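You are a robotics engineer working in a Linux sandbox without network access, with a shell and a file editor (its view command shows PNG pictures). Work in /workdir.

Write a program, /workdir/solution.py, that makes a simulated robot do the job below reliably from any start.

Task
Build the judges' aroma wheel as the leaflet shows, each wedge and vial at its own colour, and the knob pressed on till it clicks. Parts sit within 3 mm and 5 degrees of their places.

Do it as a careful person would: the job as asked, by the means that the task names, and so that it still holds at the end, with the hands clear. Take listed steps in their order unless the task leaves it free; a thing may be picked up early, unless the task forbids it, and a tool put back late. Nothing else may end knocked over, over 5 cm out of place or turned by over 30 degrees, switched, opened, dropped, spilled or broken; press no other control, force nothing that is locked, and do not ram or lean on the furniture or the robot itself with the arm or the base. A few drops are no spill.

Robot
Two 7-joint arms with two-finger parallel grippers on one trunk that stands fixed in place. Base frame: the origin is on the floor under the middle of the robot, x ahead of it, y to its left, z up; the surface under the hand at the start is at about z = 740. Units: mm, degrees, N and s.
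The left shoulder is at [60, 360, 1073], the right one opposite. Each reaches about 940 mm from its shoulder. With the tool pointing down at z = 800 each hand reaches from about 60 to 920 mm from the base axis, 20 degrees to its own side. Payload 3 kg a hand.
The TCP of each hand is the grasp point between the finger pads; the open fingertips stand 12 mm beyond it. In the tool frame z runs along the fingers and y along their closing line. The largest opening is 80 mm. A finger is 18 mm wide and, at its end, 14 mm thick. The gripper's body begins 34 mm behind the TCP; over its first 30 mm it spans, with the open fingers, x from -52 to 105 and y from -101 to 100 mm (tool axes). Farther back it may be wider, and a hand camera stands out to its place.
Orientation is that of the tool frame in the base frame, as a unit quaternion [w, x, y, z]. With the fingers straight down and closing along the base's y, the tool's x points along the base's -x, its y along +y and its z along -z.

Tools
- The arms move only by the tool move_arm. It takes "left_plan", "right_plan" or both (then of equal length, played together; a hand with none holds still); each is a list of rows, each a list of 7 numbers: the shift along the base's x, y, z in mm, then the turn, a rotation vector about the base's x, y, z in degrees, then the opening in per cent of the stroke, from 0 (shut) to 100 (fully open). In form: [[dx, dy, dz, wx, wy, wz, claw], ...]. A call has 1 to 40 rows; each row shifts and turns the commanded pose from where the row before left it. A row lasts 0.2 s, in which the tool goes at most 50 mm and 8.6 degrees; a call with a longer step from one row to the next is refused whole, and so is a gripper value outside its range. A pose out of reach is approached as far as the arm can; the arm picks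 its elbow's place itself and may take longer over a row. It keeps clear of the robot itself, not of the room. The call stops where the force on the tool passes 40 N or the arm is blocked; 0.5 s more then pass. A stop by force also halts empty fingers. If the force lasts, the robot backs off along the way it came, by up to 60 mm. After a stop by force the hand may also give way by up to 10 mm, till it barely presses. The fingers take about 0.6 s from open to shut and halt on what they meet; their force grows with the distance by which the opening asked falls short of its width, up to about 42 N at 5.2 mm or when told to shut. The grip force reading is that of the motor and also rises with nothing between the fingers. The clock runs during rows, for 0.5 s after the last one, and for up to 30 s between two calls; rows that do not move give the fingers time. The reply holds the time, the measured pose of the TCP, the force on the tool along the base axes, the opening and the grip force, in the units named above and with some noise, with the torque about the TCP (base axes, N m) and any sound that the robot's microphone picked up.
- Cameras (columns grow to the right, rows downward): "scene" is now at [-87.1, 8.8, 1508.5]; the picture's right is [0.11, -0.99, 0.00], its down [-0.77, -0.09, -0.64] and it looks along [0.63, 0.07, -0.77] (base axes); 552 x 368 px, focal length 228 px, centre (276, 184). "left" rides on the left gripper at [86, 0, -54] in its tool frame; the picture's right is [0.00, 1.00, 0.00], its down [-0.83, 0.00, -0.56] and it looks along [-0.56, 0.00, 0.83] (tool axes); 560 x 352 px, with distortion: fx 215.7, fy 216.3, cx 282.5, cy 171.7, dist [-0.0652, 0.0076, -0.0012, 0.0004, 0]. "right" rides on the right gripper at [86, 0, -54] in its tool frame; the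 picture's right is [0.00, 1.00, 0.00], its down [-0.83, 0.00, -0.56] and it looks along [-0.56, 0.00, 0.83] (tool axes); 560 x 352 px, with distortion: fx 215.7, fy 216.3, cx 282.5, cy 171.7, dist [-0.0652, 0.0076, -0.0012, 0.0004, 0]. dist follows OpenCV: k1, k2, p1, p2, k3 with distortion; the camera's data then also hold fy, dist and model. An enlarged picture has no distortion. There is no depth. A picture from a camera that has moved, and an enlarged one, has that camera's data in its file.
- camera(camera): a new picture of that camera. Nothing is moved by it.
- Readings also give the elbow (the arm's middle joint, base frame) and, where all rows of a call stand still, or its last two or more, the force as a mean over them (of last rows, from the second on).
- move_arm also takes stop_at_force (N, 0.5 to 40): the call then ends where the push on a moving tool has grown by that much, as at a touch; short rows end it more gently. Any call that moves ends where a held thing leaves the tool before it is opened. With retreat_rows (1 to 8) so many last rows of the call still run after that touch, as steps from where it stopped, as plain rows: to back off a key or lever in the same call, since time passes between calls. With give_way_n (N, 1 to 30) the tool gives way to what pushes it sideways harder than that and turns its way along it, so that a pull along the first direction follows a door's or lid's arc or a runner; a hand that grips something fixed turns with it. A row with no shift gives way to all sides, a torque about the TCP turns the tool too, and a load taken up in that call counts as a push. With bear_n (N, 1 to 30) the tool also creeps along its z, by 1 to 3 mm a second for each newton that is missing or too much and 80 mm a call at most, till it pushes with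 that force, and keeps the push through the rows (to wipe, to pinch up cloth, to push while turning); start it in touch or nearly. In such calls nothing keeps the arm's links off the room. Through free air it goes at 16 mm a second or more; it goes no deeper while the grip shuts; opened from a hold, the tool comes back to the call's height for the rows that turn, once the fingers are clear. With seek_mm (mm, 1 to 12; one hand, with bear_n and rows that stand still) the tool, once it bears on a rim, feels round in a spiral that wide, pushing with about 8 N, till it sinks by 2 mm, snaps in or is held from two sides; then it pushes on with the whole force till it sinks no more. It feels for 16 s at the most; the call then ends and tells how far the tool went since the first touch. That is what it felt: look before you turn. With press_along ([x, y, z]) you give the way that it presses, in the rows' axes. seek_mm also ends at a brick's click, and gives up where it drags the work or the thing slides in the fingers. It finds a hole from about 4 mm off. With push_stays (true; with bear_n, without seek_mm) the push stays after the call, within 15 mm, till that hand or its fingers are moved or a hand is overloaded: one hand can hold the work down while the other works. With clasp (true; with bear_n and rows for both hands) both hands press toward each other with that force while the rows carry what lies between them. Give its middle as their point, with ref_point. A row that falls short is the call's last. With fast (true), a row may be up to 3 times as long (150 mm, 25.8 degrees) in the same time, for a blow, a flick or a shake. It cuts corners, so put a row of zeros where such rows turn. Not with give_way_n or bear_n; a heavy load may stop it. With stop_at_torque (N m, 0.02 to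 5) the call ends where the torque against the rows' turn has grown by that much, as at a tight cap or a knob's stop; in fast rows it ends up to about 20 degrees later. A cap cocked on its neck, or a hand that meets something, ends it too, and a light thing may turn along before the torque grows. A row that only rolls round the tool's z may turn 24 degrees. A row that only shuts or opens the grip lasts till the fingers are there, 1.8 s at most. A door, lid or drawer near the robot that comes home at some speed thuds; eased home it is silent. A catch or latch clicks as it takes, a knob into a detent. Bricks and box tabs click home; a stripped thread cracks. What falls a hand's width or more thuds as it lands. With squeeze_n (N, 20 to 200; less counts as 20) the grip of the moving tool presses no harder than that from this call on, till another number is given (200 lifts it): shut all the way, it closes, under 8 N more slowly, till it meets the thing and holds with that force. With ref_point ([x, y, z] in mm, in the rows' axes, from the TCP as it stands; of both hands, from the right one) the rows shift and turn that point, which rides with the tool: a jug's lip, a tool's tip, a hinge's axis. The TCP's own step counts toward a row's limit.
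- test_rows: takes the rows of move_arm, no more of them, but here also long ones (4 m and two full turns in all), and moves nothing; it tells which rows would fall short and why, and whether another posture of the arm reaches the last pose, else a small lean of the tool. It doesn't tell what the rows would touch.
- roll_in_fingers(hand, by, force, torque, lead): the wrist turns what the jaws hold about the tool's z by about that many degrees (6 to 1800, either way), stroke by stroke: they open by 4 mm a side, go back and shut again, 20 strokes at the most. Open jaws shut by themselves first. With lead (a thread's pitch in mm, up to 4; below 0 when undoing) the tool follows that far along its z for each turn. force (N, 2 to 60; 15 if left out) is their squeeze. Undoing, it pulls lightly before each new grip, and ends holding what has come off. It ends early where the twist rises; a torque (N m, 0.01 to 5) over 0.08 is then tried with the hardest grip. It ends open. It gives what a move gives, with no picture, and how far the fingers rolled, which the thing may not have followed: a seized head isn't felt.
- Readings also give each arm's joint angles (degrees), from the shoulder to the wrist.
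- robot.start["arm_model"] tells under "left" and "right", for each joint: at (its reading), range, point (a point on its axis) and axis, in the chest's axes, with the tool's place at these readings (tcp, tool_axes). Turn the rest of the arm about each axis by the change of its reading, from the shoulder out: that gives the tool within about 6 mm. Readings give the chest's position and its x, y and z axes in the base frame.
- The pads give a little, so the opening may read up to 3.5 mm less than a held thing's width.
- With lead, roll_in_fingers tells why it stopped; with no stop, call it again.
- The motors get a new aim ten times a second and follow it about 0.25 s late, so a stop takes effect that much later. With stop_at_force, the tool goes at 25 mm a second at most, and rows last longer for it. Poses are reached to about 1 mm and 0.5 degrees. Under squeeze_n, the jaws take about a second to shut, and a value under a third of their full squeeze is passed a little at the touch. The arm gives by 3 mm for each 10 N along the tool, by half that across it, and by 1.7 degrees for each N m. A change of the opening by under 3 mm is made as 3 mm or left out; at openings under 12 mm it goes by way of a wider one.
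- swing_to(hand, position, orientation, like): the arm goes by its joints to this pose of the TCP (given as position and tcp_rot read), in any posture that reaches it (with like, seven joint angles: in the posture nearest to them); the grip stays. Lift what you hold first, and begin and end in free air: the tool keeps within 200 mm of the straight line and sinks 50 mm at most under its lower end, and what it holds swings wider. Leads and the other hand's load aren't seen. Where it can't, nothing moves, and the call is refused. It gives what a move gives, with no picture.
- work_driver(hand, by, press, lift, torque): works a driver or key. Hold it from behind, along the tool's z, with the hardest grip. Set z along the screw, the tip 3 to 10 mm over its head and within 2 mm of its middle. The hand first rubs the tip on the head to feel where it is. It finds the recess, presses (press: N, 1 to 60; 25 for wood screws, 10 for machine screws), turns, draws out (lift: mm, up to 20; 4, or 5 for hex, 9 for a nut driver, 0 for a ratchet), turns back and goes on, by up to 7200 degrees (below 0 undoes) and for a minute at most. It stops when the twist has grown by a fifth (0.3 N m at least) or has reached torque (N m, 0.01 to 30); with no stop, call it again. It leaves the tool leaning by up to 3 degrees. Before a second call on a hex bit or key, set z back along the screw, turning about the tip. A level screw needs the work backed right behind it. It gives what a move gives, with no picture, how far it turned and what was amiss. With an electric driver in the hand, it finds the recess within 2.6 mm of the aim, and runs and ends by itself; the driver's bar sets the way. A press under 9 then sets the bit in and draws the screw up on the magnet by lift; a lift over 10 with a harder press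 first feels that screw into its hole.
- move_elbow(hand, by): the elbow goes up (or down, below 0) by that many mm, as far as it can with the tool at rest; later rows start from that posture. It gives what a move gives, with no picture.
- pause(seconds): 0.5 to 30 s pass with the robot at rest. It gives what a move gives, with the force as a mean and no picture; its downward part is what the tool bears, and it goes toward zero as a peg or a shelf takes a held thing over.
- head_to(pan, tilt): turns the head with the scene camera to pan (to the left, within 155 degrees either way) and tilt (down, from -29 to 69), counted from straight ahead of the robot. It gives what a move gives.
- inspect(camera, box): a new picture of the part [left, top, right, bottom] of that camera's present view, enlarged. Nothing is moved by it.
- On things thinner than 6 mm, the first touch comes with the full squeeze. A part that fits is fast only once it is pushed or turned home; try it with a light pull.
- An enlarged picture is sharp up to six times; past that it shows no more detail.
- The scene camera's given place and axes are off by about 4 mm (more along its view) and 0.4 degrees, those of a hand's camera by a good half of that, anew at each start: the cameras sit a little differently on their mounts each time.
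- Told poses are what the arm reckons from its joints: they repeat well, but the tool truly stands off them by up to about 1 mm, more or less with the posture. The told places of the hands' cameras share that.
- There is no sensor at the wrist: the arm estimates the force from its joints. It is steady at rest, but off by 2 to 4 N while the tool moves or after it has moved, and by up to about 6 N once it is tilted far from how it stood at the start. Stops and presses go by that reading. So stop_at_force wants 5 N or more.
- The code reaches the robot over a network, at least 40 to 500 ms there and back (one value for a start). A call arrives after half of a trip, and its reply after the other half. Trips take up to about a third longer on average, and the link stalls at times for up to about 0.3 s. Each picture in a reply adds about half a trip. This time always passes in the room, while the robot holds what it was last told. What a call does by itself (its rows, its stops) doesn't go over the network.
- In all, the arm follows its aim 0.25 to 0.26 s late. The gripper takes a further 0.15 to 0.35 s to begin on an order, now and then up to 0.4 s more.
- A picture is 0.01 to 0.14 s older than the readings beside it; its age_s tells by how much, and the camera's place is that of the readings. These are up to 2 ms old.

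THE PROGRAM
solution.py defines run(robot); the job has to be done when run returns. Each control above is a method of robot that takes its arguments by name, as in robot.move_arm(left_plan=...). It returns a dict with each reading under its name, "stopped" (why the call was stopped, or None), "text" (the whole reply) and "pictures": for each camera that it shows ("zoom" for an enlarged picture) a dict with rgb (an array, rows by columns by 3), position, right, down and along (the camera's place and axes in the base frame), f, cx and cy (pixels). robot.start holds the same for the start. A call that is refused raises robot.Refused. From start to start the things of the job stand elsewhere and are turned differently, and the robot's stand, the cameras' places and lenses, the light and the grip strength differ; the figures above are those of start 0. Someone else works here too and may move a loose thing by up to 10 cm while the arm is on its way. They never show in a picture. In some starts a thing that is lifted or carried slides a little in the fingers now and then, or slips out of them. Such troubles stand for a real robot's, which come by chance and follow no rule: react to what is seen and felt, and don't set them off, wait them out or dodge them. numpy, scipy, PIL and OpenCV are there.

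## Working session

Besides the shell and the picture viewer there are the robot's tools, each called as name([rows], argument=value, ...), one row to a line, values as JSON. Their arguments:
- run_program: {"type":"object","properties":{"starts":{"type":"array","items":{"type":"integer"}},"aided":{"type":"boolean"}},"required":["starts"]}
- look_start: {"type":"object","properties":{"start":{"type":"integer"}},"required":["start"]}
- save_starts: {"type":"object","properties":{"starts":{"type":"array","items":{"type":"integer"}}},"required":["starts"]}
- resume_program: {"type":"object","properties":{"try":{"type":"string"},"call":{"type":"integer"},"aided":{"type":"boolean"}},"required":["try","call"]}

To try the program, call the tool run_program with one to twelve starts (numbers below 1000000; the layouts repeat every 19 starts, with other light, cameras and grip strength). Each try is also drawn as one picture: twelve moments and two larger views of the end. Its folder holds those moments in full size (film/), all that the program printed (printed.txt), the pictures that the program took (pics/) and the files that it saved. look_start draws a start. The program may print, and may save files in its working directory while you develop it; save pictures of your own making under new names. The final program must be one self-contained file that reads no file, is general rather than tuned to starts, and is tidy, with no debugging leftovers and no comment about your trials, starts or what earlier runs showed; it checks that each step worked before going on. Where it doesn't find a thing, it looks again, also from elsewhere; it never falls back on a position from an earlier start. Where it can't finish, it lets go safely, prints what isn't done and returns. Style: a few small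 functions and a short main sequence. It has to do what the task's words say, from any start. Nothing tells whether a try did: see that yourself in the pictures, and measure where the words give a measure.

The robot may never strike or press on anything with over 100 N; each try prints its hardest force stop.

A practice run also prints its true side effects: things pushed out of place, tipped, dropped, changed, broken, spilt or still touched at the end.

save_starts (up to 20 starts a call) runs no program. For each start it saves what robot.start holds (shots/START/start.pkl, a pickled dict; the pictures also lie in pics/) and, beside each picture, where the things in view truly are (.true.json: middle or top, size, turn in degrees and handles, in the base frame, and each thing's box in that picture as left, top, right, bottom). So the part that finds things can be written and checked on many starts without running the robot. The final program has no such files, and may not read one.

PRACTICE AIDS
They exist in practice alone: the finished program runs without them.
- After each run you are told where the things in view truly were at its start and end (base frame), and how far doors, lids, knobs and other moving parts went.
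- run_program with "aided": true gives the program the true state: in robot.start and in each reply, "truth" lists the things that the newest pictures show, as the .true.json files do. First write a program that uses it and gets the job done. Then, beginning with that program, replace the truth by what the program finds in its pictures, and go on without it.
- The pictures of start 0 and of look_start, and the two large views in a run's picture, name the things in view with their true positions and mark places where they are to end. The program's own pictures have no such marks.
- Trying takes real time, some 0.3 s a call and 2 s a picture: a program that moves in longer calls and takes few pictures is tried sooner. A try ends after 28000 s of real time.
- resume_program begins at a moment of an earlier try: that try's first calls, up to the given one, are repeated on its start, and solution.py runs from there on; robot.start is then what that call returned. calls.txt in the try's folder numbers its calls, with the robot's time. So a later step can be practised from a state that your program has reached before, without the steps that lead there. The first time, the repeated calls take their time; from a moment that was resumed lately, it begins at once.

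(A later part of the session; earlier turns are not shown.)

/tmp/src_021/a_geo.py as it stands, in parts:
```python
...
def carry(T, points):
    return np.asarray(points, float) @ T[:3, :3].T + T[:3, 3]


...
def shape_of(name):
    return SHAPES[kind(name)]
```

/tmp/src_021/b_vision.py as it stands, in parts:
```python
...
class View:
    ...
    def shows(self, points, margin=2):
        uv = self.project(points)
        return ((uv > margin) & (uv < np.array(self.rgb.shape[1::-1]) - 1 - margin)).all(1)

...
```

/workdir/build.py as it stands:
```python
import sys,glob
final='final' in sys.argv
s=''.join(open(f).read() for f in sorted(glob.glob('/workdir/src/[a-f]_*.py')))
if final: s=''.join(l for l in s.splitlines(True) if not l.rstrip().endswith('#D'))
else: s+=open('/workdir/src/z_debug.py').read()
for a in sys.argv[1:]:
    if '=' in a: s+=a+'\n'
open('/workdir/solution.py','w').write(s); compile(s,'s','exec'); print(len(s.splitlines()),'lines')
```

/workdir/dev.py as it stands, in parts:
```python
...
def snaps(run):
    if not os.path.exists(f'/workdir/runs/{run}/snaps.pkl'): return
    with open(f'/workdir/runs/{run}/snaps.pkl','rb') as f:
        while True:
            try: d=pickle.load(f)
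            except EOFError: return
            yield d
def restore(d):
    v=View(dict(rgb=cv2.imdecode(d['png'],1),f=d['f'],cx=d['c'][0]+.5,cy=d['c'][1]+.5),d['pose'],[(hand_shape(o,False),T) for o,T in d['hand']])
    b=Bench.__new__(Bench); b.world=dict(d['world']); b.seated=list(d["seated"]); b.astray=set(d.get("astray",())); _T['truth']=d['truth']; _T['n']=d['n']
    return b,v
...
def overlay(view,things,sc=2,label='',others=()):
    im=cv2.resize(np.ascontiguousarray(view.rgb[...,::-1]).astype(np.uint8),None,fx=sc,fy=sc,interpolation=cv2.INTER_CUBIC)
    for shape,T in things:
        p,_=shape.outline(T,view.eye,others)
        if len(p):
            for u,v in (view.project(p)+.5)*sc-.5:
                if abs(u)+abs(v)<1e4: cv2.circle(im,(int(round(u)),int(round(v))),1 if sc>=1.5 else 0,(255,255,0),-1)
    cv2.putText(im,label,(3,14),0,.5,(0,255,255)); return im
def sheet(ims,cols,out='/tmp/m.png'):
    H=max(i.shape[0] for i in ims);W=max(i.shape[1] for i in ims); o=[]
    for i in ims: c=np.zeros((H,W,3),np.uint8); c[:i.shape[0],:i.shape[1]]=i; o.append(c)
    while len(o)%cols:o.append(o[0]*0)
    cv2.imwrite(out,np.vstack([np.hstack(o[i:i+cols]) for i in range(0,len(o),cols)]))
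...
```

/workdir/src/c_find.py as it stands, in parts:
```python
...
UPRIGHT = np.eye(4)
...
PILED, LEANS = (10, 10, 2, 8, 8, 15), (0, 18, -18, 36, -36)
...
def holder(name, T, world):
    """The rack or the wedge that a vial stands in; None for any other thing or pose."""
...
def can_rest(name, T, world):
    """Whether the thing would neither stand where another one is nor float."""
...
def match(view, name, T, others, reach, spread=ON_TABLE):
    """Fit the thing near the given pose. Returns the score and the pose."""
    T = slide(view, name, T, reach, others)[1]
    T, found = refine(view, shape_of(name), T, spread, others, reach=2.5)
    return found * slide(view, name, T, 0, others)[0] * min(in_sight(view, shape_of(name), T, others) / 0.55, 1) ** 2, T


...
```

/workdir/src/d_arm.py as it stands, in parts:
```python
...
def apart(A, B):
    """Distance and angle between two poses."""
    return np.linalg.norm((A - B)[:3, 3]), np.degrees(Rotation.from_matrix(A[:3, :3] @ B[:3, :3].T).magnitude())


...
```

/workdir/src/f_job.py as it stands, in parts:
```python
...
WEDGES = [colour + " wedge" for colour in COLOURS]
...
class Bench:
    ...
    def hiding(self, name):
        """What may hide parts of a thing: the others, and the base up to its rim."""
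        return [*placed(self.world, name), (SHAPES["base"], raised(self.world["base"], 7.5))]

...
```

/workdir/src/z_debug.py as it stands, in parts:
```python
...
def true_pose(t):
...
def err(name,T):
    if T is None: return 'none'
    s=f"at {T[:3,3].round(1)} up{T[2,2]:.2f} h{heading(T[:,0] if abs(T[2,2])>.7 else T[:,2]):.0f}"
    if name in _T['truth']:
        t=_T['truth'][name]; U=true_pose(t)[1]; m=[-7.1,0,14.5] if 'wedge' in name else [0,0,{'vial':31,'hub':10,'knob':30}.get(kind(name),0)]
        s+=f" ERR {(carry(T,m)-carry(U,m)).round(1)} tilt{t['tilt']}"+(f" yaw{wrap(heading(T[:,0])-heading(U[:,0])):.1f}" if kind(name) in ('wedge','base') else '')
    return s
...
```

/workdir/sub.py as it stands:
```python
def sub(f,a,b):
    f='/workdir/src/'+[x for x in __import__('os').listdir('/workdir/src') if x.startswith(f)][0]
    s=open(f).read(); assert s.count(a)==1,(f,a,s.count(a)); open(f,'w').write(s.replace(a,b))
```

run_program(starts=[83,86,87,91,92,93,94,95], aided=true)

```text
start 83: the program ran to its end; ended at 562 s after 305 calls; force stops 0; side effects: none; picture: runs/026_start83/film.png
truly, at the start (base frame, mm): purple wedge middle [784.0, 394.0, 754.0], turned 79.0 degrees; purple aroma vial middle [537.0, -230.0, 771.0], turned -35.0 degrees; red wedge middle [863.0, -290.0, 754.0], turned -175.0 degrees; red aroma vial middle [673.0, -196.0, 776.0], turned -69.0 degrees; yellow wedge middle [505.0, 166.0, 754.0], turned -148.0 degrees; yellow aroma vial middle [554.0, -329.0, 771.0], turned 84.0 degrees; green wedge middle [423.0, 332.0, 754.0], turned 39.0 degrees; green aroma vial middle [710.0, -293.0, 776.0], turned -69.0 degrees; brown wedge middle [700.0, 243.0, 754.0], turned 27.0 degrees; brown aroma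 vial middle [691.0, -244.0, 776.0], turned -69.0 degrees; brass hub middle [600.0, -230.0, 750.0], turned 89.0 degrees; centre knob middle [556.0, -505.0, 754.0], turned -102.0 degrees; vial rack middle [710.0, -293.0, 751.0], turned -69.0 degrees; aroma wheel base middle [710.0, 0.0, 769.0], turned -90.0 degrees
truly, at the end (base frame, mm): purple wedge middle [654.0, 0.0, 768.0], turned -90.0 degrees; purple aroma vial middle [647.0, 0.0, 794.0], turned 60.0 degrees; red wedge middle [693.0, -54.0, 768.0], turned -18.0 degrees; red aroma vial middle [691.0, -61.0, 794.0], turned -26.0 degrees; yellow wedge middle [755.0, -33.0, 768.0], turned 54.0 degrees; yellow aroma vial middle [762.0, -37.0, 794.0], turned 71.0 degrees; green wedge middle [756.0, 33.0, 768.0], turned 126.0 degrees; green aroma vial middle [762.0, 37.0, 794.0], turned -103.0 degrees; brown wedge middle [693.0, 53.0, 768.0], turned -162.0 degrees; brown aroma vial middle [691.0, 59.0, 794.0], turned -77.0 degrees; brass hub middle [710.0, 1.0, 773.0], turned 131.0 degrees; centre knob middle [710.0, 0.0, 813.0], turned -102.0 degrees
The aroma wheel is built.

start 86: the program ran to its end; ended at 870 s after 462 calls; force stops 0; side effects: none; picture: runs/026_start86/film.png
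truly, at the start (base frame, mm): purple wedge middle [768.0, 296.0, 754.0], turned 78.0 degrees; purple aroma vial middle [491.0, -466.0, 771.0], turned 152.0 degrees; red wedge middle [742.0, -327.0, 754.0], turned -126.0 degrees; red aroma vial middle [426.0, -273.0, 771.0], turned -57.0 degrees; yellow wedge middle [581.0, 133.0, 754.0], turned -134.0 degrees; yellow aroma vial middle [463.0, -545.0, 771.0], turned 148.0 degrees; green wedge middle [619.0, 353.0, 754.0], turned 162.0 degrees; green aroma vial middle [400.0, -350.0, 771.0], turned 138.0 degrees; brown wedge middle [780.0, 100.0, 754.0], turned 178.0 degrees; brown aroma vial middle [641.0, -322.0, 771.0], turned 53.0 degrees; brass hub middle [723.0, -474.0, 750.0], turned -56.0 degrees; centre knob middle [735.0, -568.0, 754.0], turned -167.0 degrees; vial rack middle [595.0, -390.0, 751.0], turned -90.0 degrees; aroma wheel base middle [660.0, -100.0, 769.0], turned -90.0 degrees
truly, at the end (base frame, mm): purple wedge middle [604.0, -100.0, 768.0], turned -90.0 degrees; purple aroma vial middle [491.0, -466.0, 771.0], turned 152.0 degrees; red wedge middle [642.0, -154.0, 768.0], turned -17.0 degrees; red aroma vial middle [426.0, -273.0, 771.0], turned -57.0 degrees; yellow wedge middle [705.0, -133.0, 768.0], turned 54.0 degrees; yellow aroma vial middle [463.0, -545.0, 771.0], turned 148.0 degrees; green wedge middle [707.0, -67.0, 768.0], turned 125.0 degrees; green aroma vial middle [743.0, -64.0, 787.0], turned 34.0 degrees; brown wedge middle [643.0, -47.0, 768.0], turned -162.0 degrees; brown aroma vial middle [641.0, -41.0, 794.0], turned 61.0 degrees; brass hub middle [660.0, -100.0, 773.0], turned 19.0 degrees; centre knob middle [660.0, -100.0, 813.0], turned -88.0 degrees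; vial rack middle [595.0, -390.0, 751.0], turned -90.0 degrees
Stopped: DEV LIMIT. Not done: green vial, yellow vial, red vial, purple vial.

start 87: the program ran to its end; ended at 851 s after 426 calls; force stops 0; side effects: none; picture: runs/026_start87/film.png
truly, at the start (base frame, mm): purple wedge middle [818.0, 388.0, 754.0], turned -10.0 degrees; purple aroma vial middle [774.0, -349.0, 771.0], turned 36.0 degrees; red wedge middle [776.0, -249.0, 754.0], turned -92.0 degrees; red aroma vial middle [479.0, -215.0, 771.0], turned -116.0 degrees; yellow wedge middle [582.0, 193.0, 754.0], turned 1.0 degrees; yellow aroma vial middle [675.0, -543.0, 771.0], turned -44.0 degrees; green wedge middle [545.0, 350.0, 754.0], turned 32.0 degrees; green aroma vial middle [426.0, -241.0, 771.0], turned 135.0 degrees; brown wedge middle [727.0, 251.0, 754.0], turned -86.0 degrees; brown aroma vial middle [527.0, -218.0, 771.0], turned 41.0 degrees; brass hub middle [806.0, -518.0, 750.0], turned 70.0 degrees; centre knob middle [800.0, -438.0, 754.0], turned -161.0 degrees; vial rack middle [595.0, -340.0, 751.0], turned -90.0 degrees; aroma wheel base middle [660.0, -50.0, 769.0], turned -90.0 degrees
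truly, at the end (base frame, mm): purple wedge middle [604.0, -50.0, 768.0], turned -90.0 degrees; purple aroma vial middle [597.0, -51.0, 794.0], turned -173.0 degrees; red wedge middle [643.0, -104.0, 768.0], turned -17.0 degrees; red aroma vial middle [641.0, -112.0, 794.0], turned -50.0 degrees; yellow wedge middle [705.0, -83.0, 768.0], turned 54.0 degrees; yellow aroma vial middle [712.0, -87.0, 794.0], turned -92.0 degrees; green wedge middle [705.0, -17.0, 768.0], turned 125.0 degrees; green aroma vial middle [712.0, -12.0, 794.0], turned 81.0 degrees; brown wedge middle [643.0, 3.0, 768.0], turned -162.0 degrees; brown aroma vial middle [640.0, 10.0, 794.0], turned 98.0 degrees; brass hub middle [660.0, -50.0, 773.0], turned 86.0 degrees; centre knob middle [660.0, -50.0, 813.0], turned 88.0 degrees
The aroma wheel is built.

start 91: the program ran to its end; ended at 558 s after 282 calls; force stops 0; side effects: none; picture: runs/026_start91/film.png
truly, at the start (base frame, mm): purple wedge middle [806.0, 363.0, 754.0], turned -103.0 degrees; purple aroma vial middle [345.0, -317.0, 771.0], turned 127.0 degrees; red wedge middle [702.0, -277.0, 754.0], turned 142.0 degrees; red aroma vial middle [461.0, -126.0, 771.0], turned -2.0 degrees; yellow wedge middle [549.0, 163.0, 754.0], turned -86.0 degrees; yellow aroma vial middle [458.0, -462.0, 771.0], turned -156.0 degrees; green wedge middle [586.0, 365.0, 754.0], turned 21.0 degrees; green aroma vial middle [467.0, -205.0, 771.0], turned -172.0 degrees; brown wedge middle [682.0, 148.0, 754.0], turned 111.0 degrees; brown aroma vial middle [569.0, -282.0, 776.0], turned -91.0 degrees; brass hub middle [792.0, -403.0, 750.0], turned -164.0 degrees; centre knob middle [595.0, -552.0, 754.0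], turned 74.0 degrees; vial rack middle [568.0, -334.0, 751.0], turned -91.0 degrees; aroma wheel base middle [610.0, -50.0, 769.0], turned -90.0 degrees; leaflet middle [921.0, -29.0, 873.0], turned -92.0 degrees
truly, at the end (base frame, mm): purple wedge middle [554.0, -50.0, 768.0], turned -90.0 degrees; purple aroma vial middle [547.0, -49.0, 794.0], turned 66.0 degrees; red wedge middle [593.0, -104.0, 768.0], turned -18.0 degrees; red aroma vial middle [591.0, -111.0, 794.0], turned -40.0 degrees; yellow wedge middle [656.0, -83.0, 768.0], turned 53.0 degrees; yellow aroma vial middle [661.0, -88.0, 794.0], turned 128.0 degrees; green wedge middle [656.0, -17.0, 768.0], turned 126.0 degrees; green aroma vial middle [662.0, -12.0, 794.0], turned 147.0 degrees; brown wedge middle [593.0, 3.0, 768.0], turned -162.0 degrees; brown aroma vial middle [590.0, 10.0, 794.0], turned -89.0 degrees; brass hub middle [610.0, -50.0, 773.0], turned -114.0 degrees; centre knob middle [610.0, -50.0, 813.0], turned -101.0 degrees
The aroma wheel is built.

start 92: the program ran to its end; ended at 516 s after 300 calls; force stops 0; side effects: none; picture: runs/026_start92/film.png
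truly, at the start (base frame, mm): purple wedge middle [667.0, 343.0, 754.0], turned -84.0 degrees; purple aroma vial middle [639.0, -339.0, 771.0], turned -4.0 degrees; red wedge middle [752.0, -367.0, 754.0], turned -31.0 degrees; red aroma vial middle [453.0, -216.0, 771.0], turned 57.0 degrees; yellow wedge middle [573.0, 80.0, 754.0], turned -4.0 degrees; yellow aroma vial middle [666.0, -507.0, 771.0], turned 86.0 degrees; green wedge middle [456.0, 223.0, 754.0], turned -171.0 degrees; green aroma vial middle [608.0, -429.0, 771.0], turned -105.0 degrees; brown wedge middle [744.0, 126.0, 754.0], turned -114.0 degrees; brown aroma vial middle [541.0, -337.0, 771.0], turned 47.0 degrees; brass hub middle [522.0, -608.0, 750.0], turned 53.0 degrees; centre knob middle [820.0, -519.0, 754.0], turned -175.0 degrees; vial rack middle [459.0, -364.0, 751.0], turned -90.0 degrees; aroma wheel base middle [660.0, -100.0, 769.0], turned -90.0 degrees
truly, at the end (base frame, mm): purple wedge middle [604.0, -100.0, 768.0], turned -90.0 degrees; purple aroma vial middle [596.0, -100.0, 794.0], turned 108.0 degrees; red wedge middle [643.0, -154.0, 768.0], turned -17.0 degrees; red aroma vial middle [641.0, -160.0, 794.0], turned 102.0 degrees; yellow wedge middle [706.0, -133.0, 768.0], turned 54.0 degrees; yellow aroma vial middle [712.0, -138.0, 794.0], turned 19.0 degrees; green wedge middle [706.0, -67.0, 768.0], turned 126.0 degrees; green aroma vial middle [712.0, -63.0, 794.0], turned -121.0 degrees; brown wedge middle [643.0, -46.0, 768.0], turned -162.0 degrees; brown aroma vial middle [642.0, -39.0, 794.0], turned 55.0 degrees; brass hub middle [661.0, -100.0, 773.0], turned 154.0 degrees; centre knob middle [660.0, -100.0, 813.0], turned -82.0 degrees; vial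 rack middle [459.0, -364.0, 751.0], turned -90.0 degrees
The aroma wheel is built.

start 93: the program ran to its end; ended at 641 s after 350 calls; force stops 0; side effects: none; picture: runs/026_start93/film.png
truly, at the start (base frame, mm): purple wedge middle [799.0, 243.0, 754.0], turned 143.0 degrees; purple aroma vial middle [441.0, -488.0, 771.0], turned 158.0 degrees; red wedge middle [743.0, -342.0, 754.0], turned -81.0 degrees; red aroma vial middle [535.0, -365.0, 771.0], turned -89.0 degrees; yellow wedge middle [593.0, 125.0, 754.0], turned -38.0 degrees; yellow aroma vial middle [720.0, -556.0, 771.0], turned 18.0 degrees; green wedge middle [646.0, 316.0, 754.0], turned 73.0 degrees; green aroma vial middle [514.0, -507.0, 771.0], turned -65.0 degrees; brown wedge middle [727.0, 81.0, 754.0], turned 86.0 degrees; brown aroma vial middle [640.0, -355.0, 771.0], turned 76.0 degrees; brass hub middle [725.0, -459.0, 750.0], turned 94.0 degrees; centre knob middle [782.0, -600.0, 754.0], turned 57.0 degrees; aroma wheel base middle [660.0, -150.0, 769.0], turned -90.0 degrees; vial rack middle [595.0, -440.0, 751.0], turned -90.0 degrees
truly, at the end (base frame, mm): purple wedge middle [604.0, -150.0, 768.0], turned -90.0 degrees; purple aroma vial middle [596.0, -150.0, 794.0], turned -86.0 degrees; red wedge middle [642.0, -203.0, 768.0], turned -18.0 degrees; red aroma vial middle [640.0, -210.0, 794.0], turned -40.0 degrees; yellow wedge middle [705.0, -183.0, 768.0], turned 54.0 degrees; yellow aroma vial middle [711.0, -186.0, 794.0], turned -59.0 degrees; green wedge middle [705.0, -117.0, 768.0], turned 126.0 degrees; green aroma vial middle [711.0, -113.0, 794.0], turned -64.0 degrees; brown wedge middle [643.0, -96.0, 768.0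], turned -162.0 degrees; brown aroma vial middle [641.0, -89.0, 794.0], turned 94.0 degrees; brass hub middle [659.0, -149.0, 773.0], turned 90.0 degrees; centre knob middle [660.0, -150.0, 813.0], turned -117.0 degrees; vial rack middle [595.0, -440.0, 751.0], turned -90.0 degrees
The aroma wheel is built.

start 94: the program ran to its end; ended at 552 s after 282 calls; force stops 0; side effects: none; picture: runs/026_start94/film.png
truly, at the start (base frame, mm): purple wedge middle [751.0, 391.0, 754.0], turned -85.0 degrees; purple aroma vial middle [510.0, -334.0, 771.0], turned -42.0 degrees; red wedge middle [763.0, -273.0, 754.0], turned 173.0 degrees; red aroma vial middle [503.0, -77.0, 771.0], turned -165.0 degrees; yellow wedge middle [510.0, 123.0, 754.0], turned 132.0 degrees; yellow aroma vial middle [483.0, -401.0, 771.0], turned 60.0 degrees; green wedge middle [550.0, 300.0, 754.0], turned -85.0 degrees; green aroma vial middle [645.0, -340.0, 776.0], turned -90.0 degrees; brown wedge middle [744.0, 169.0, 754.0], turned -106.0 degrees; brown aroma vial middle [536.0, -168.0, 771.0], turned 76.0 degrees; brass hub middle [829.0, -399.0, 750.0], turned 136.0 degrees; centre knob middle [766.0, -474.0, 770.0], turned -75.0 degrees; aroma wheel base middle [710.0, -50.0, 769.0], turned -90.0 degrees; vial rack middle [645.0, -340.0, 751.0], turned -90.0 degrees
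truly, at the end (base frame, mm): purple wedge middle [654.0, -50.0, 768.0], turned -90.0 degrees; purple aroma vial middle [647.0, -50.0, 794.0], turned 69.0 degrees; red wedge middle [692.0, -104.0, 768.0], turned -18.0 degrees; red aroma vial middle [691.0, -111.0, 794.0], turned -141.0 degrees; yellow wedge middle [756.0, -83.0, 768.0], turned 54.0 degrees; yellow aroma vial middle [762.0, -86.0, 794.0], turned 4.0 degrees; green wedge middle [755.0, -17.0, 768.0], turned 127.0 degrees; green aroma vial middle [761.0, -12.0, 794.0], turned -126.0 degrees; brown wedge middle [692.0, 4.0, 768.0], turned -161.0 degrees; brown aroma vial middle [690.0, 11.0, 794.0], turned 86.0 degrees; brass hub middle [710.0, -50.0, 773.0], turned -153.0 degrees; centre knob middle [710.0, -50.0, 813.0], turned -77.0 degrees
The aroma wheel is built.

start 95: the program ran to its end; ended at 590 s after 296 calls; force stops 0; side effects: none; picture: runs/026_start95/film.png
truly, at the start (base frame, mm): purple wedge middle [698.0, 350.0, 754.0], turned 172.0 degrees; purple aroma vial middle [447.0, -266.0, 771.0], turned 141.0 degrees; red wedge middle [711.0, -215.0, 754.0], turned 169.0 degrees; red aroma vial middle [594.0, -168.0, 771.0], turned -119.0 degrees; yellow wedge middle [487.0, 197.0, 754.0], turned -73.0 degrees; yellow aroma vial middle [369.0, -379.0, 771.0], turned 128.0 degrees; green wedge middle [368.0, 404.0, 754.0], turned 27.0 degrees; green aroma vial middle [613.0, -317.0, 771.0], turned -135.0 degrees; brown wedge middle [647.0, 207.0, 754.0], turned -119.0 degrees; brown aroma vial middle [607.0, -248.0, 771.0], turned -43.0 degrees; brass hub middle [694.0, -340.0, 750.0], turned -102.0 degrees; centre knob middle [716.0, -549.0,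 754.0], turned 95.0 degrees; vial rack middle [545.0, -290.0, 751.0], turned -90.0 degrees; aroma wheel base middle [610.0, 0.0, 769.0], turned -90.0 degrees; leaflet middle [905.0, -75.0, 873.0], turned -94.0 degrees
truly, at the end (base frame, mm): purple wedge middle [554.0, 0.0, 768.0], turned -90.0 degrees; purple aroma vial middle [546.0, 1.0, 794.0], turned -129.0 degrees; red wedge middle [593.0, -53.0, 768.0], turned -18.0 degrees; red aroma vial middle [591.0, -60.0, 794.0], turned -7.0 degrees; yellow wedge middle [656.0, -34.0, 768.0], turned 54.0 degrees; yellow aroma vial middle [661.0, -38.0, 794.0], turned 99.0 degrees; green wedge middle [656.0, 34.0, 768.0], turned 126.0 degrees; green aroma vial middle [662.0, 38.0, 794.0], turned -108.0 degrees; brown wedge middle [593.0, 53.0, 768.0], turned -162.0 degrees; brown aroma vial middle [591.0, 61.0, 794.0], turned -38.0 degrees; brass hub middle [610.0, -1.0, 773.0], turned -56.0 degrees; centre knob middle [610.0, 0.0, 813.0], turned -97.0 degrees
The aroma wheel is built.
```

```bash
cd /workdir && grep -av "MOVED leaflet" runs/026_start86/log.txt | sed -n '/SABOTAGE low green vial/,$p' | grep -av "  move\|  stay\|elbow\|near \|\] find\|\] base" | cut -c1-170 | head -70; cat > t42.py <<'E'
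from dev import *
ims=[]; name='green vial'
for d in snaps('026_start86'):
    if d['tag']=='zoom' and d['args'][0]==name and len(ims)<12:
        b,v=restore(d); v.white=d['args'][1]
        U=true_pose(d['truth'][name])[1]
        if v.shows(carry(U,shape_of(name).points)).mean()<.8: continue
        s,T=match(v,name,U,b.hiding(name),0,PILED); print(d['n'],round(s,2),can_rest(name,T,b.world),err(name,T))
        ims.append(overlay(v,[(shape_of(name),T)],1,f"{d['n']} {s:.2f}"))
sheet(ims[:9],3)
E
python t42.py
```

```text
[308 539s 822r] SABOTAGE low green vial 37.65
[311 542s 829r] LOST green vial
[314 546s 836r] plan green vial right cost -0.35 tip 0  to [711.7 -62.6 764.1] 1.00
[317 547s 841r] update green vial 0.14 at [689.3 -54.8 764.1] up1.00 h36 ERR [-53.7   9.2   8.1] tilt124
[318 547s 845r]   exam table green vial 0.08 at [689.1 -57.2 764.1] up1.00 h35 ERR [-53.9   6.8   8.1] tilt124
[318 547s 845r]   exam table green vial 0.04 at [688.3 -55.  826.1] up-1.00 h-141 ERR [-54.6   9.1   8.1] tilt124
[318 547s 845r]    ends 0.11 0.08
[321 547s 863r]   exam piled green vial 0.26 at [717.9 -58.1 803.6] up-0.55 h-13 ERR [ 0.   0.  -0.5] tilt124
[321 547s 863r]   exam piled green vial 0.26 at [797.7 -57.7 728.6] up0.64 h176 ERR [ 31.1   8.1 -38.4] tilt124
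[321 547s 863r]    ends 0.40 0.26
[321 547s 864r] plan green vial right cost 28.40 tip -120  to [465.3  54.2 750.6] 0.01
[324 560s 873r] update green vial 0.15 at [717.5 -58.7 803.6] up-0.55 h-13 ERR [-0.3 -0.3 -0.5] tilt124
[325 560s 877r]   exam table green vial 0.14 at [770.  -70.9 769.4] up0.55 h165 ERR [ 2.  -0.3 -0.4] tilt124
[325 560s 877r]   exam table green vial 0.14 at [717.7 -57.9 803.6] up-0.55 h-13 ERR [-0.2  0.2 -0.5] tilt124
[325 560s 877r]    ends 0.20 0.28
[328 560s 898r]   exam piled green vial 0.18 at [645.3 -11.7 796.2] up-0.01 h-19 ERR [-68.4  42.3   8.8] tilt124
[328 560s 898r]   exam piled green vial 0.17 at [646.3  -8.4 785.6] up-0.01 h-19 ERR [-67.4  45.5  -1.8] tilt124
[328 560s 899r]    ends 0.19 0.07
[328 560s 899r] ROOM green vial
[328 560s 900r] plan green vial right cost 2.86 tip -80 HOLD3 to [540.3 140.9 750.6] 0.01
[328 560s 901r] plan green vial right cost 2.86 tip -80 HOLD3 to [540.3 140.9 750.6] 0.01
[331 576s 912r] update green vial 0.18 at [636.8 -23.3 796.2] up-0.01 h-18 ERR [-76.6  31.4   8.8] tilt124
[333 576s 916r]   exam table green vial 0.18 at [788.3 -69.6 751.1] up-0.01 h139 ERR [ 21.8  14.6 -36. ] tilt124
[333 576s 916r]   exam table green vial 0.13 at [740.2 -28.7 750.8] up0.01 h-40 ERR [ 20.9  15.3 -36. ] tilt124
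[333 576s 916r]    ends 0.17 0.14
[337 576s 937r]   exam piled green vial 0.19 at [792.3 -65.9 742.8] up0.38 h156 ERR [ 23.2  10.  -32.5] tilt124
[337 576s 937r]   exam piled green vial 0.19 at [739.4 -43.7 768.6] up-0.42 h-22 ERR [ 22.4   9.7 -31.3] tilt124
[337 576s 938r]    ends 0.21 0.21
[343 594s 960r] HUNT green vial
[351 616s 995r] update green vial 0.05 at [821.6 -93.7 750.8] up0.01 h144 ERR [ 53.5 -11.5 -36. ] tilt124
[354 616s 1012r]   exam piled green vial 0.25 at [787.6 -72.7 754.1] up0.57 h167 ERR [ 19.9  -3.1 -15. ] tilt124
[354 616s 1012r]   exam piled green vial 0.23 at [812.6 -74.7 730.1] up0.61 h169 ERR [ 45.5  -6.  -38. ] tilt124
[354 616s 1013r] plan green vial left cost 7.18 tip -30  to [711.2 -62.  764. ] 1.00
[358 636s 1026r] update green vial 0.16 at [770.5 -93.2 754.1] up0.57 h167 ERR [  2.8 -23.6 -15. ] tilt124
[359 636s 1029r]   exam table green vial 0.12 at [770.6 -93.5 754.1] up0.57 h167 ERR [  2.9 -23.7 -15.1] tilt124
[359 636s 1029r]   exam table green vial 0.08 at [783.  -76.3 754.2] up0.57 h164 ERR [ 15.6  -5.3 -15. ] tilt124
[359 636s 1029r]    ends 0.15 0.09
[362 636s 1045r]   exam piled green vial 0.21 at [744.7 -43.5 751.3] up0.99 h-3 ERR [ 4.6 19.3 -4.8] tilt124
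[362 636s 1045r]   exam piled green vial 0.20 at [744.3 -42.7 751.3] up0.99 h1 ERR [ 4.8 18.9 -5. ] tilt124
[362 636s 1045r] plan green vial right cost 1.91 tip -10  to [711.  -62.7 763.7] 1.00
[366 658s 1057r] update green vial 0.13 at [719.7 -57.  751.3] up0.99 h-2 ERR [-20.5   5.8  -4.8] tilt124
[367 658s 1059r]   exam table green vial 0.00 at [720.2 -56.6 751.3] up0.99 h-17 ERR [-20.3   5.5  -4.9] tilt124
[367 658s 1059r]   exam table green vial 0.00 at [727.8 -61.2 812.9] up-0.99 h160 ERR [-17.6   4.8  -4.9] tilt124
[370 658s 1075r]   exam piled green vial 0.28 at [712.5 -65.3 764.6] up0.98 h31 ERR [-36.3   1.    8. ] tilt124
[370 658s 1075r]   exam piled green vial 0.27 at [711.5 -64.8 769.3] up0.98 h35 ERR [-37.3   1.3  12.7] tilt124
[370 658s 1075r] plan green vial right cost 0.89 tip 0  to [711.9 -62.  763.8] 1.00
[373 670s 1079r] update green vial 0.16 at [793.5 -71.4 750.8] up0.01 h141 ERR [ 26.5  12.2 -36. ] tilt124
[375 670s 1082r]   exam table green vial 0.11 at [794.1 -73.3 750.8] up0.01 h141 ERR [ 27.1  10.3 -36.1] tilt124
[375 670s 1082r]   exam table green vial 0.07 at [743.7 -32.3 751.1] up-0.01 h-39 ERR [ 24.8  12.3 -36. ] tilt124
[375 670s 1082r]    ends 0.11 0.07
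[378 670s 1098r]   exam piled green vial 0.31 at [790.9 -66.9 746.7] up0.71 h-175 ERR [ 26.1  -4.9 -18.3] tilt124
[378 670s 1098r]   exam piled green vial 0.29 at [746.6 -71.2 791.4] up-0.71 h4 ERR [ 25.3  -5.1 -17.6] tilt124
[378 670s 1098r] plan green vial left cost 8.58 tip -30  to [711.8 -62.  763.9] 1.00
[382 690s 1109r] update green vial 0.07 at [800.5 -65.3 746.7] up0.71 h-177 ERR [ 35.7  -2.4 -18.3] tilt124
[385 690s 1123r]   exam piled green vial 0.18 at [656.2 -44.7 806.7] up-0.60 h-19 ERR [-63.2  11.3   1.2] tilt124
[385 690s 1123r]   exam piled green vial 0.11 at [ 746.7 -133.1  771.8] up0.24 h77 ERR [ 10.4 -39.8  -7.6] tilt124
[385 690s 1123r]    ends 0.18 0.03
[385 690s 1123r] ROOM green vial
[391 708s 1141r] HUNT green vial
[394 721s 1149r] update green vial 0.10 at [799.5 -57.7 750.8] up0.01 h164 ERR [ 26.7  14.8 -36. ] tilt124
[395 721s 1150r]   exam table green vial 0.00 at [797.9 -55.8 750.8] up0.01 h169 ERR [ 24.4  14.  -36. ] tilt124
[395 721s 1150r]   exam table green vial 0.00 at [736.  -44.  751.1] up-0.01 h-12 ERR [ 23.3  13.4 -36. ] tilt124
[396 721s 1159r]   exam piled green vial 0.44 at [730.7 -57.6 795.4] up-0.60 h4 ERR [ 12.5   8.2 -10.1] tilt124
[396 721s 1159r]   exam piled green vial 0.42 at [730.3 -57.6 795.6] up-0.60 h4 ERR [12.1  8.  -9.9] tilt124
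[396 721s 1160r] plan green vial left cost 7.85 tip -30  to [711.4 -62.8 763.6] 1.00
[401 740s 1171r] update green vial 0.03 at [791.2 -65.5 758.4] up0.60 h-179 ERR [ 23.3  -2.1 -10.1] tilt124
[405 740s 1185r]   exam piled green vial 0.16 at [ 748.9 -140.2  785.6] up-0.23 h89 ERR [  6.6 -46.1  -8.6] tilt124
[405 740s 1185r]   exam piled green vial 0.14 at [ 723.4 -135.6  800.4] up-0.24 h89 ERR [-18.8 -41.5   6.1] tilt124
[405 740s 1185r]    ends 0.17 0.04
[405 740s 1185r] ROOM green vial
318 0.03 True at [763.2 -52.  808.6] up-0.64 h-150 ERR [-0.5 -0.   1.9] tilt124
319 0.01 True at [763.8 -50.7 805.8] up-0.58 h-149 ERR [-0.7  0.3  0.7] tilt124
325 0.01 True at [766.7 -50.  801.7] up-0.52 h-148 ERR [ 1.1  0.1 -1.4] tilt124
326 0.01 True at [763.6 -49.8 806.2] up-0.59 h-146 ERR [-0.1  0.3  0.7] tilt124
328 0.01 True at [767.7 -49.5 800. ] up-0.49 h-148 ERR [ 1.8  0.1 -2.1] tilt124
333 0.01 True at [763.6 -50.2 805.8] up-0.59 h-146 ERR [-0.2 -0.1  0.5] tilt124
336 0.02 True at [762.9 -50.2 806.7] up-0.60 h-146 ERR [-0.6 -0.1  1.1] tilt124
337 0.02 True at [764.7 -49.2 804. ] up-0.55 h-146 ERR [ 0.2  0.5 -0. ] tilt124
352 0.01 True at [763.5 -49.7 806.4] up-0.60 h-145 ERR [0.1 0.1 0.9] tilt124
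354 0.02 True at [766.3 -51.7 803.3] up-0.54 h-151 ERR [ 0.5 -0.4 -0.5] tilt124
359 0.04 True at [763.3 -50.9 805.6] up-0.59 h-148 ERR [-0.9 -0.2  0.3] tilt124
360 0.03 True at [763.7 -51.  806.2] up-0.59 h-148 ERR [-0.5 -0.5  1. ] tilt124
```

View /tmp/m.png

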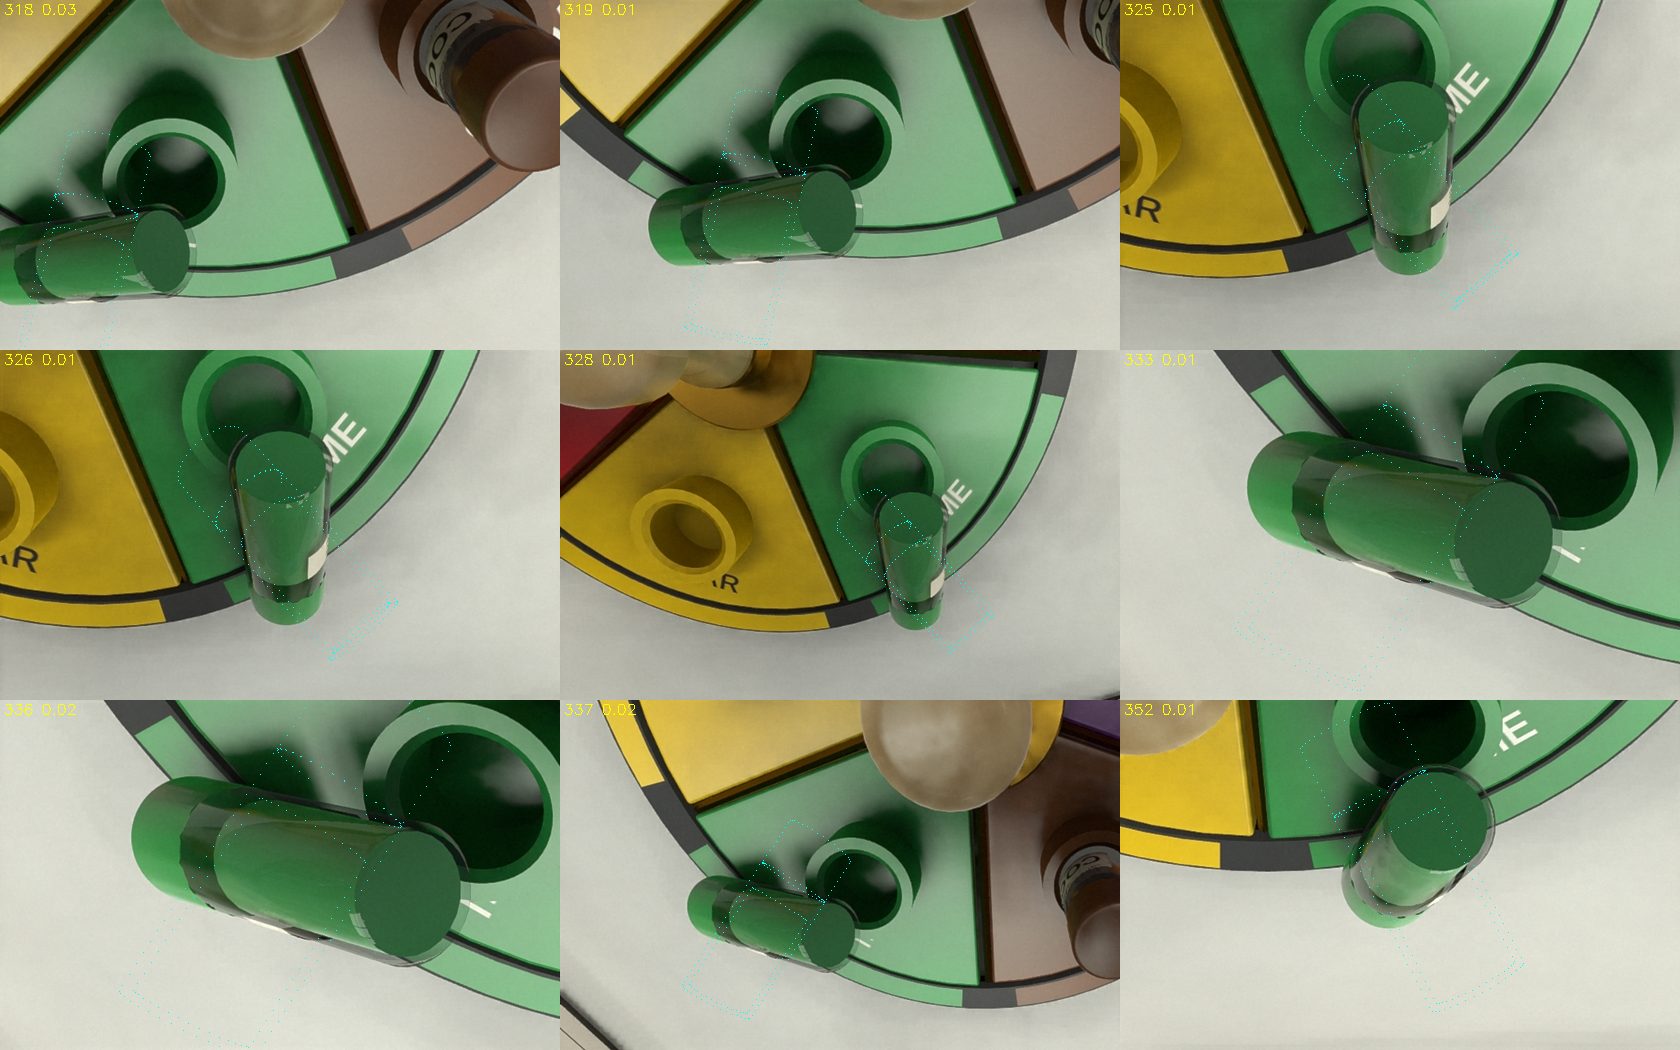

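```bash
cd /workdir && python - <<'E'
from sub import sub
sub('f','''        close_ups, fits = [], [(0.0, None, None)]
''','''        close_ups, fits, known = [], [(0.0, None, None)], self.world.get(name, UPRIGHT)
''')
sub('f','''                if holder(name, fit, self.world) in WEDGES:    # a vial shows poorly against its wedge
                    score *= 1.6
''','''                if apart(fit, known)[0] < 3 or holder(name, fit, self.world) in WEDGES:
                    score *= 1.6    # two looks agree, or it is a vial that shows poorly against its wedge
''')
sub('f','''self.hiding(name), self.world.get(name, UPRIGHT))''','''self.hiding(name), known)''')
E
python build.py LIMIT=150 SAB=.2 SABLOW=.6 SABHIGH=1 LOWSAB=.25
```

```text
1158 lines
```

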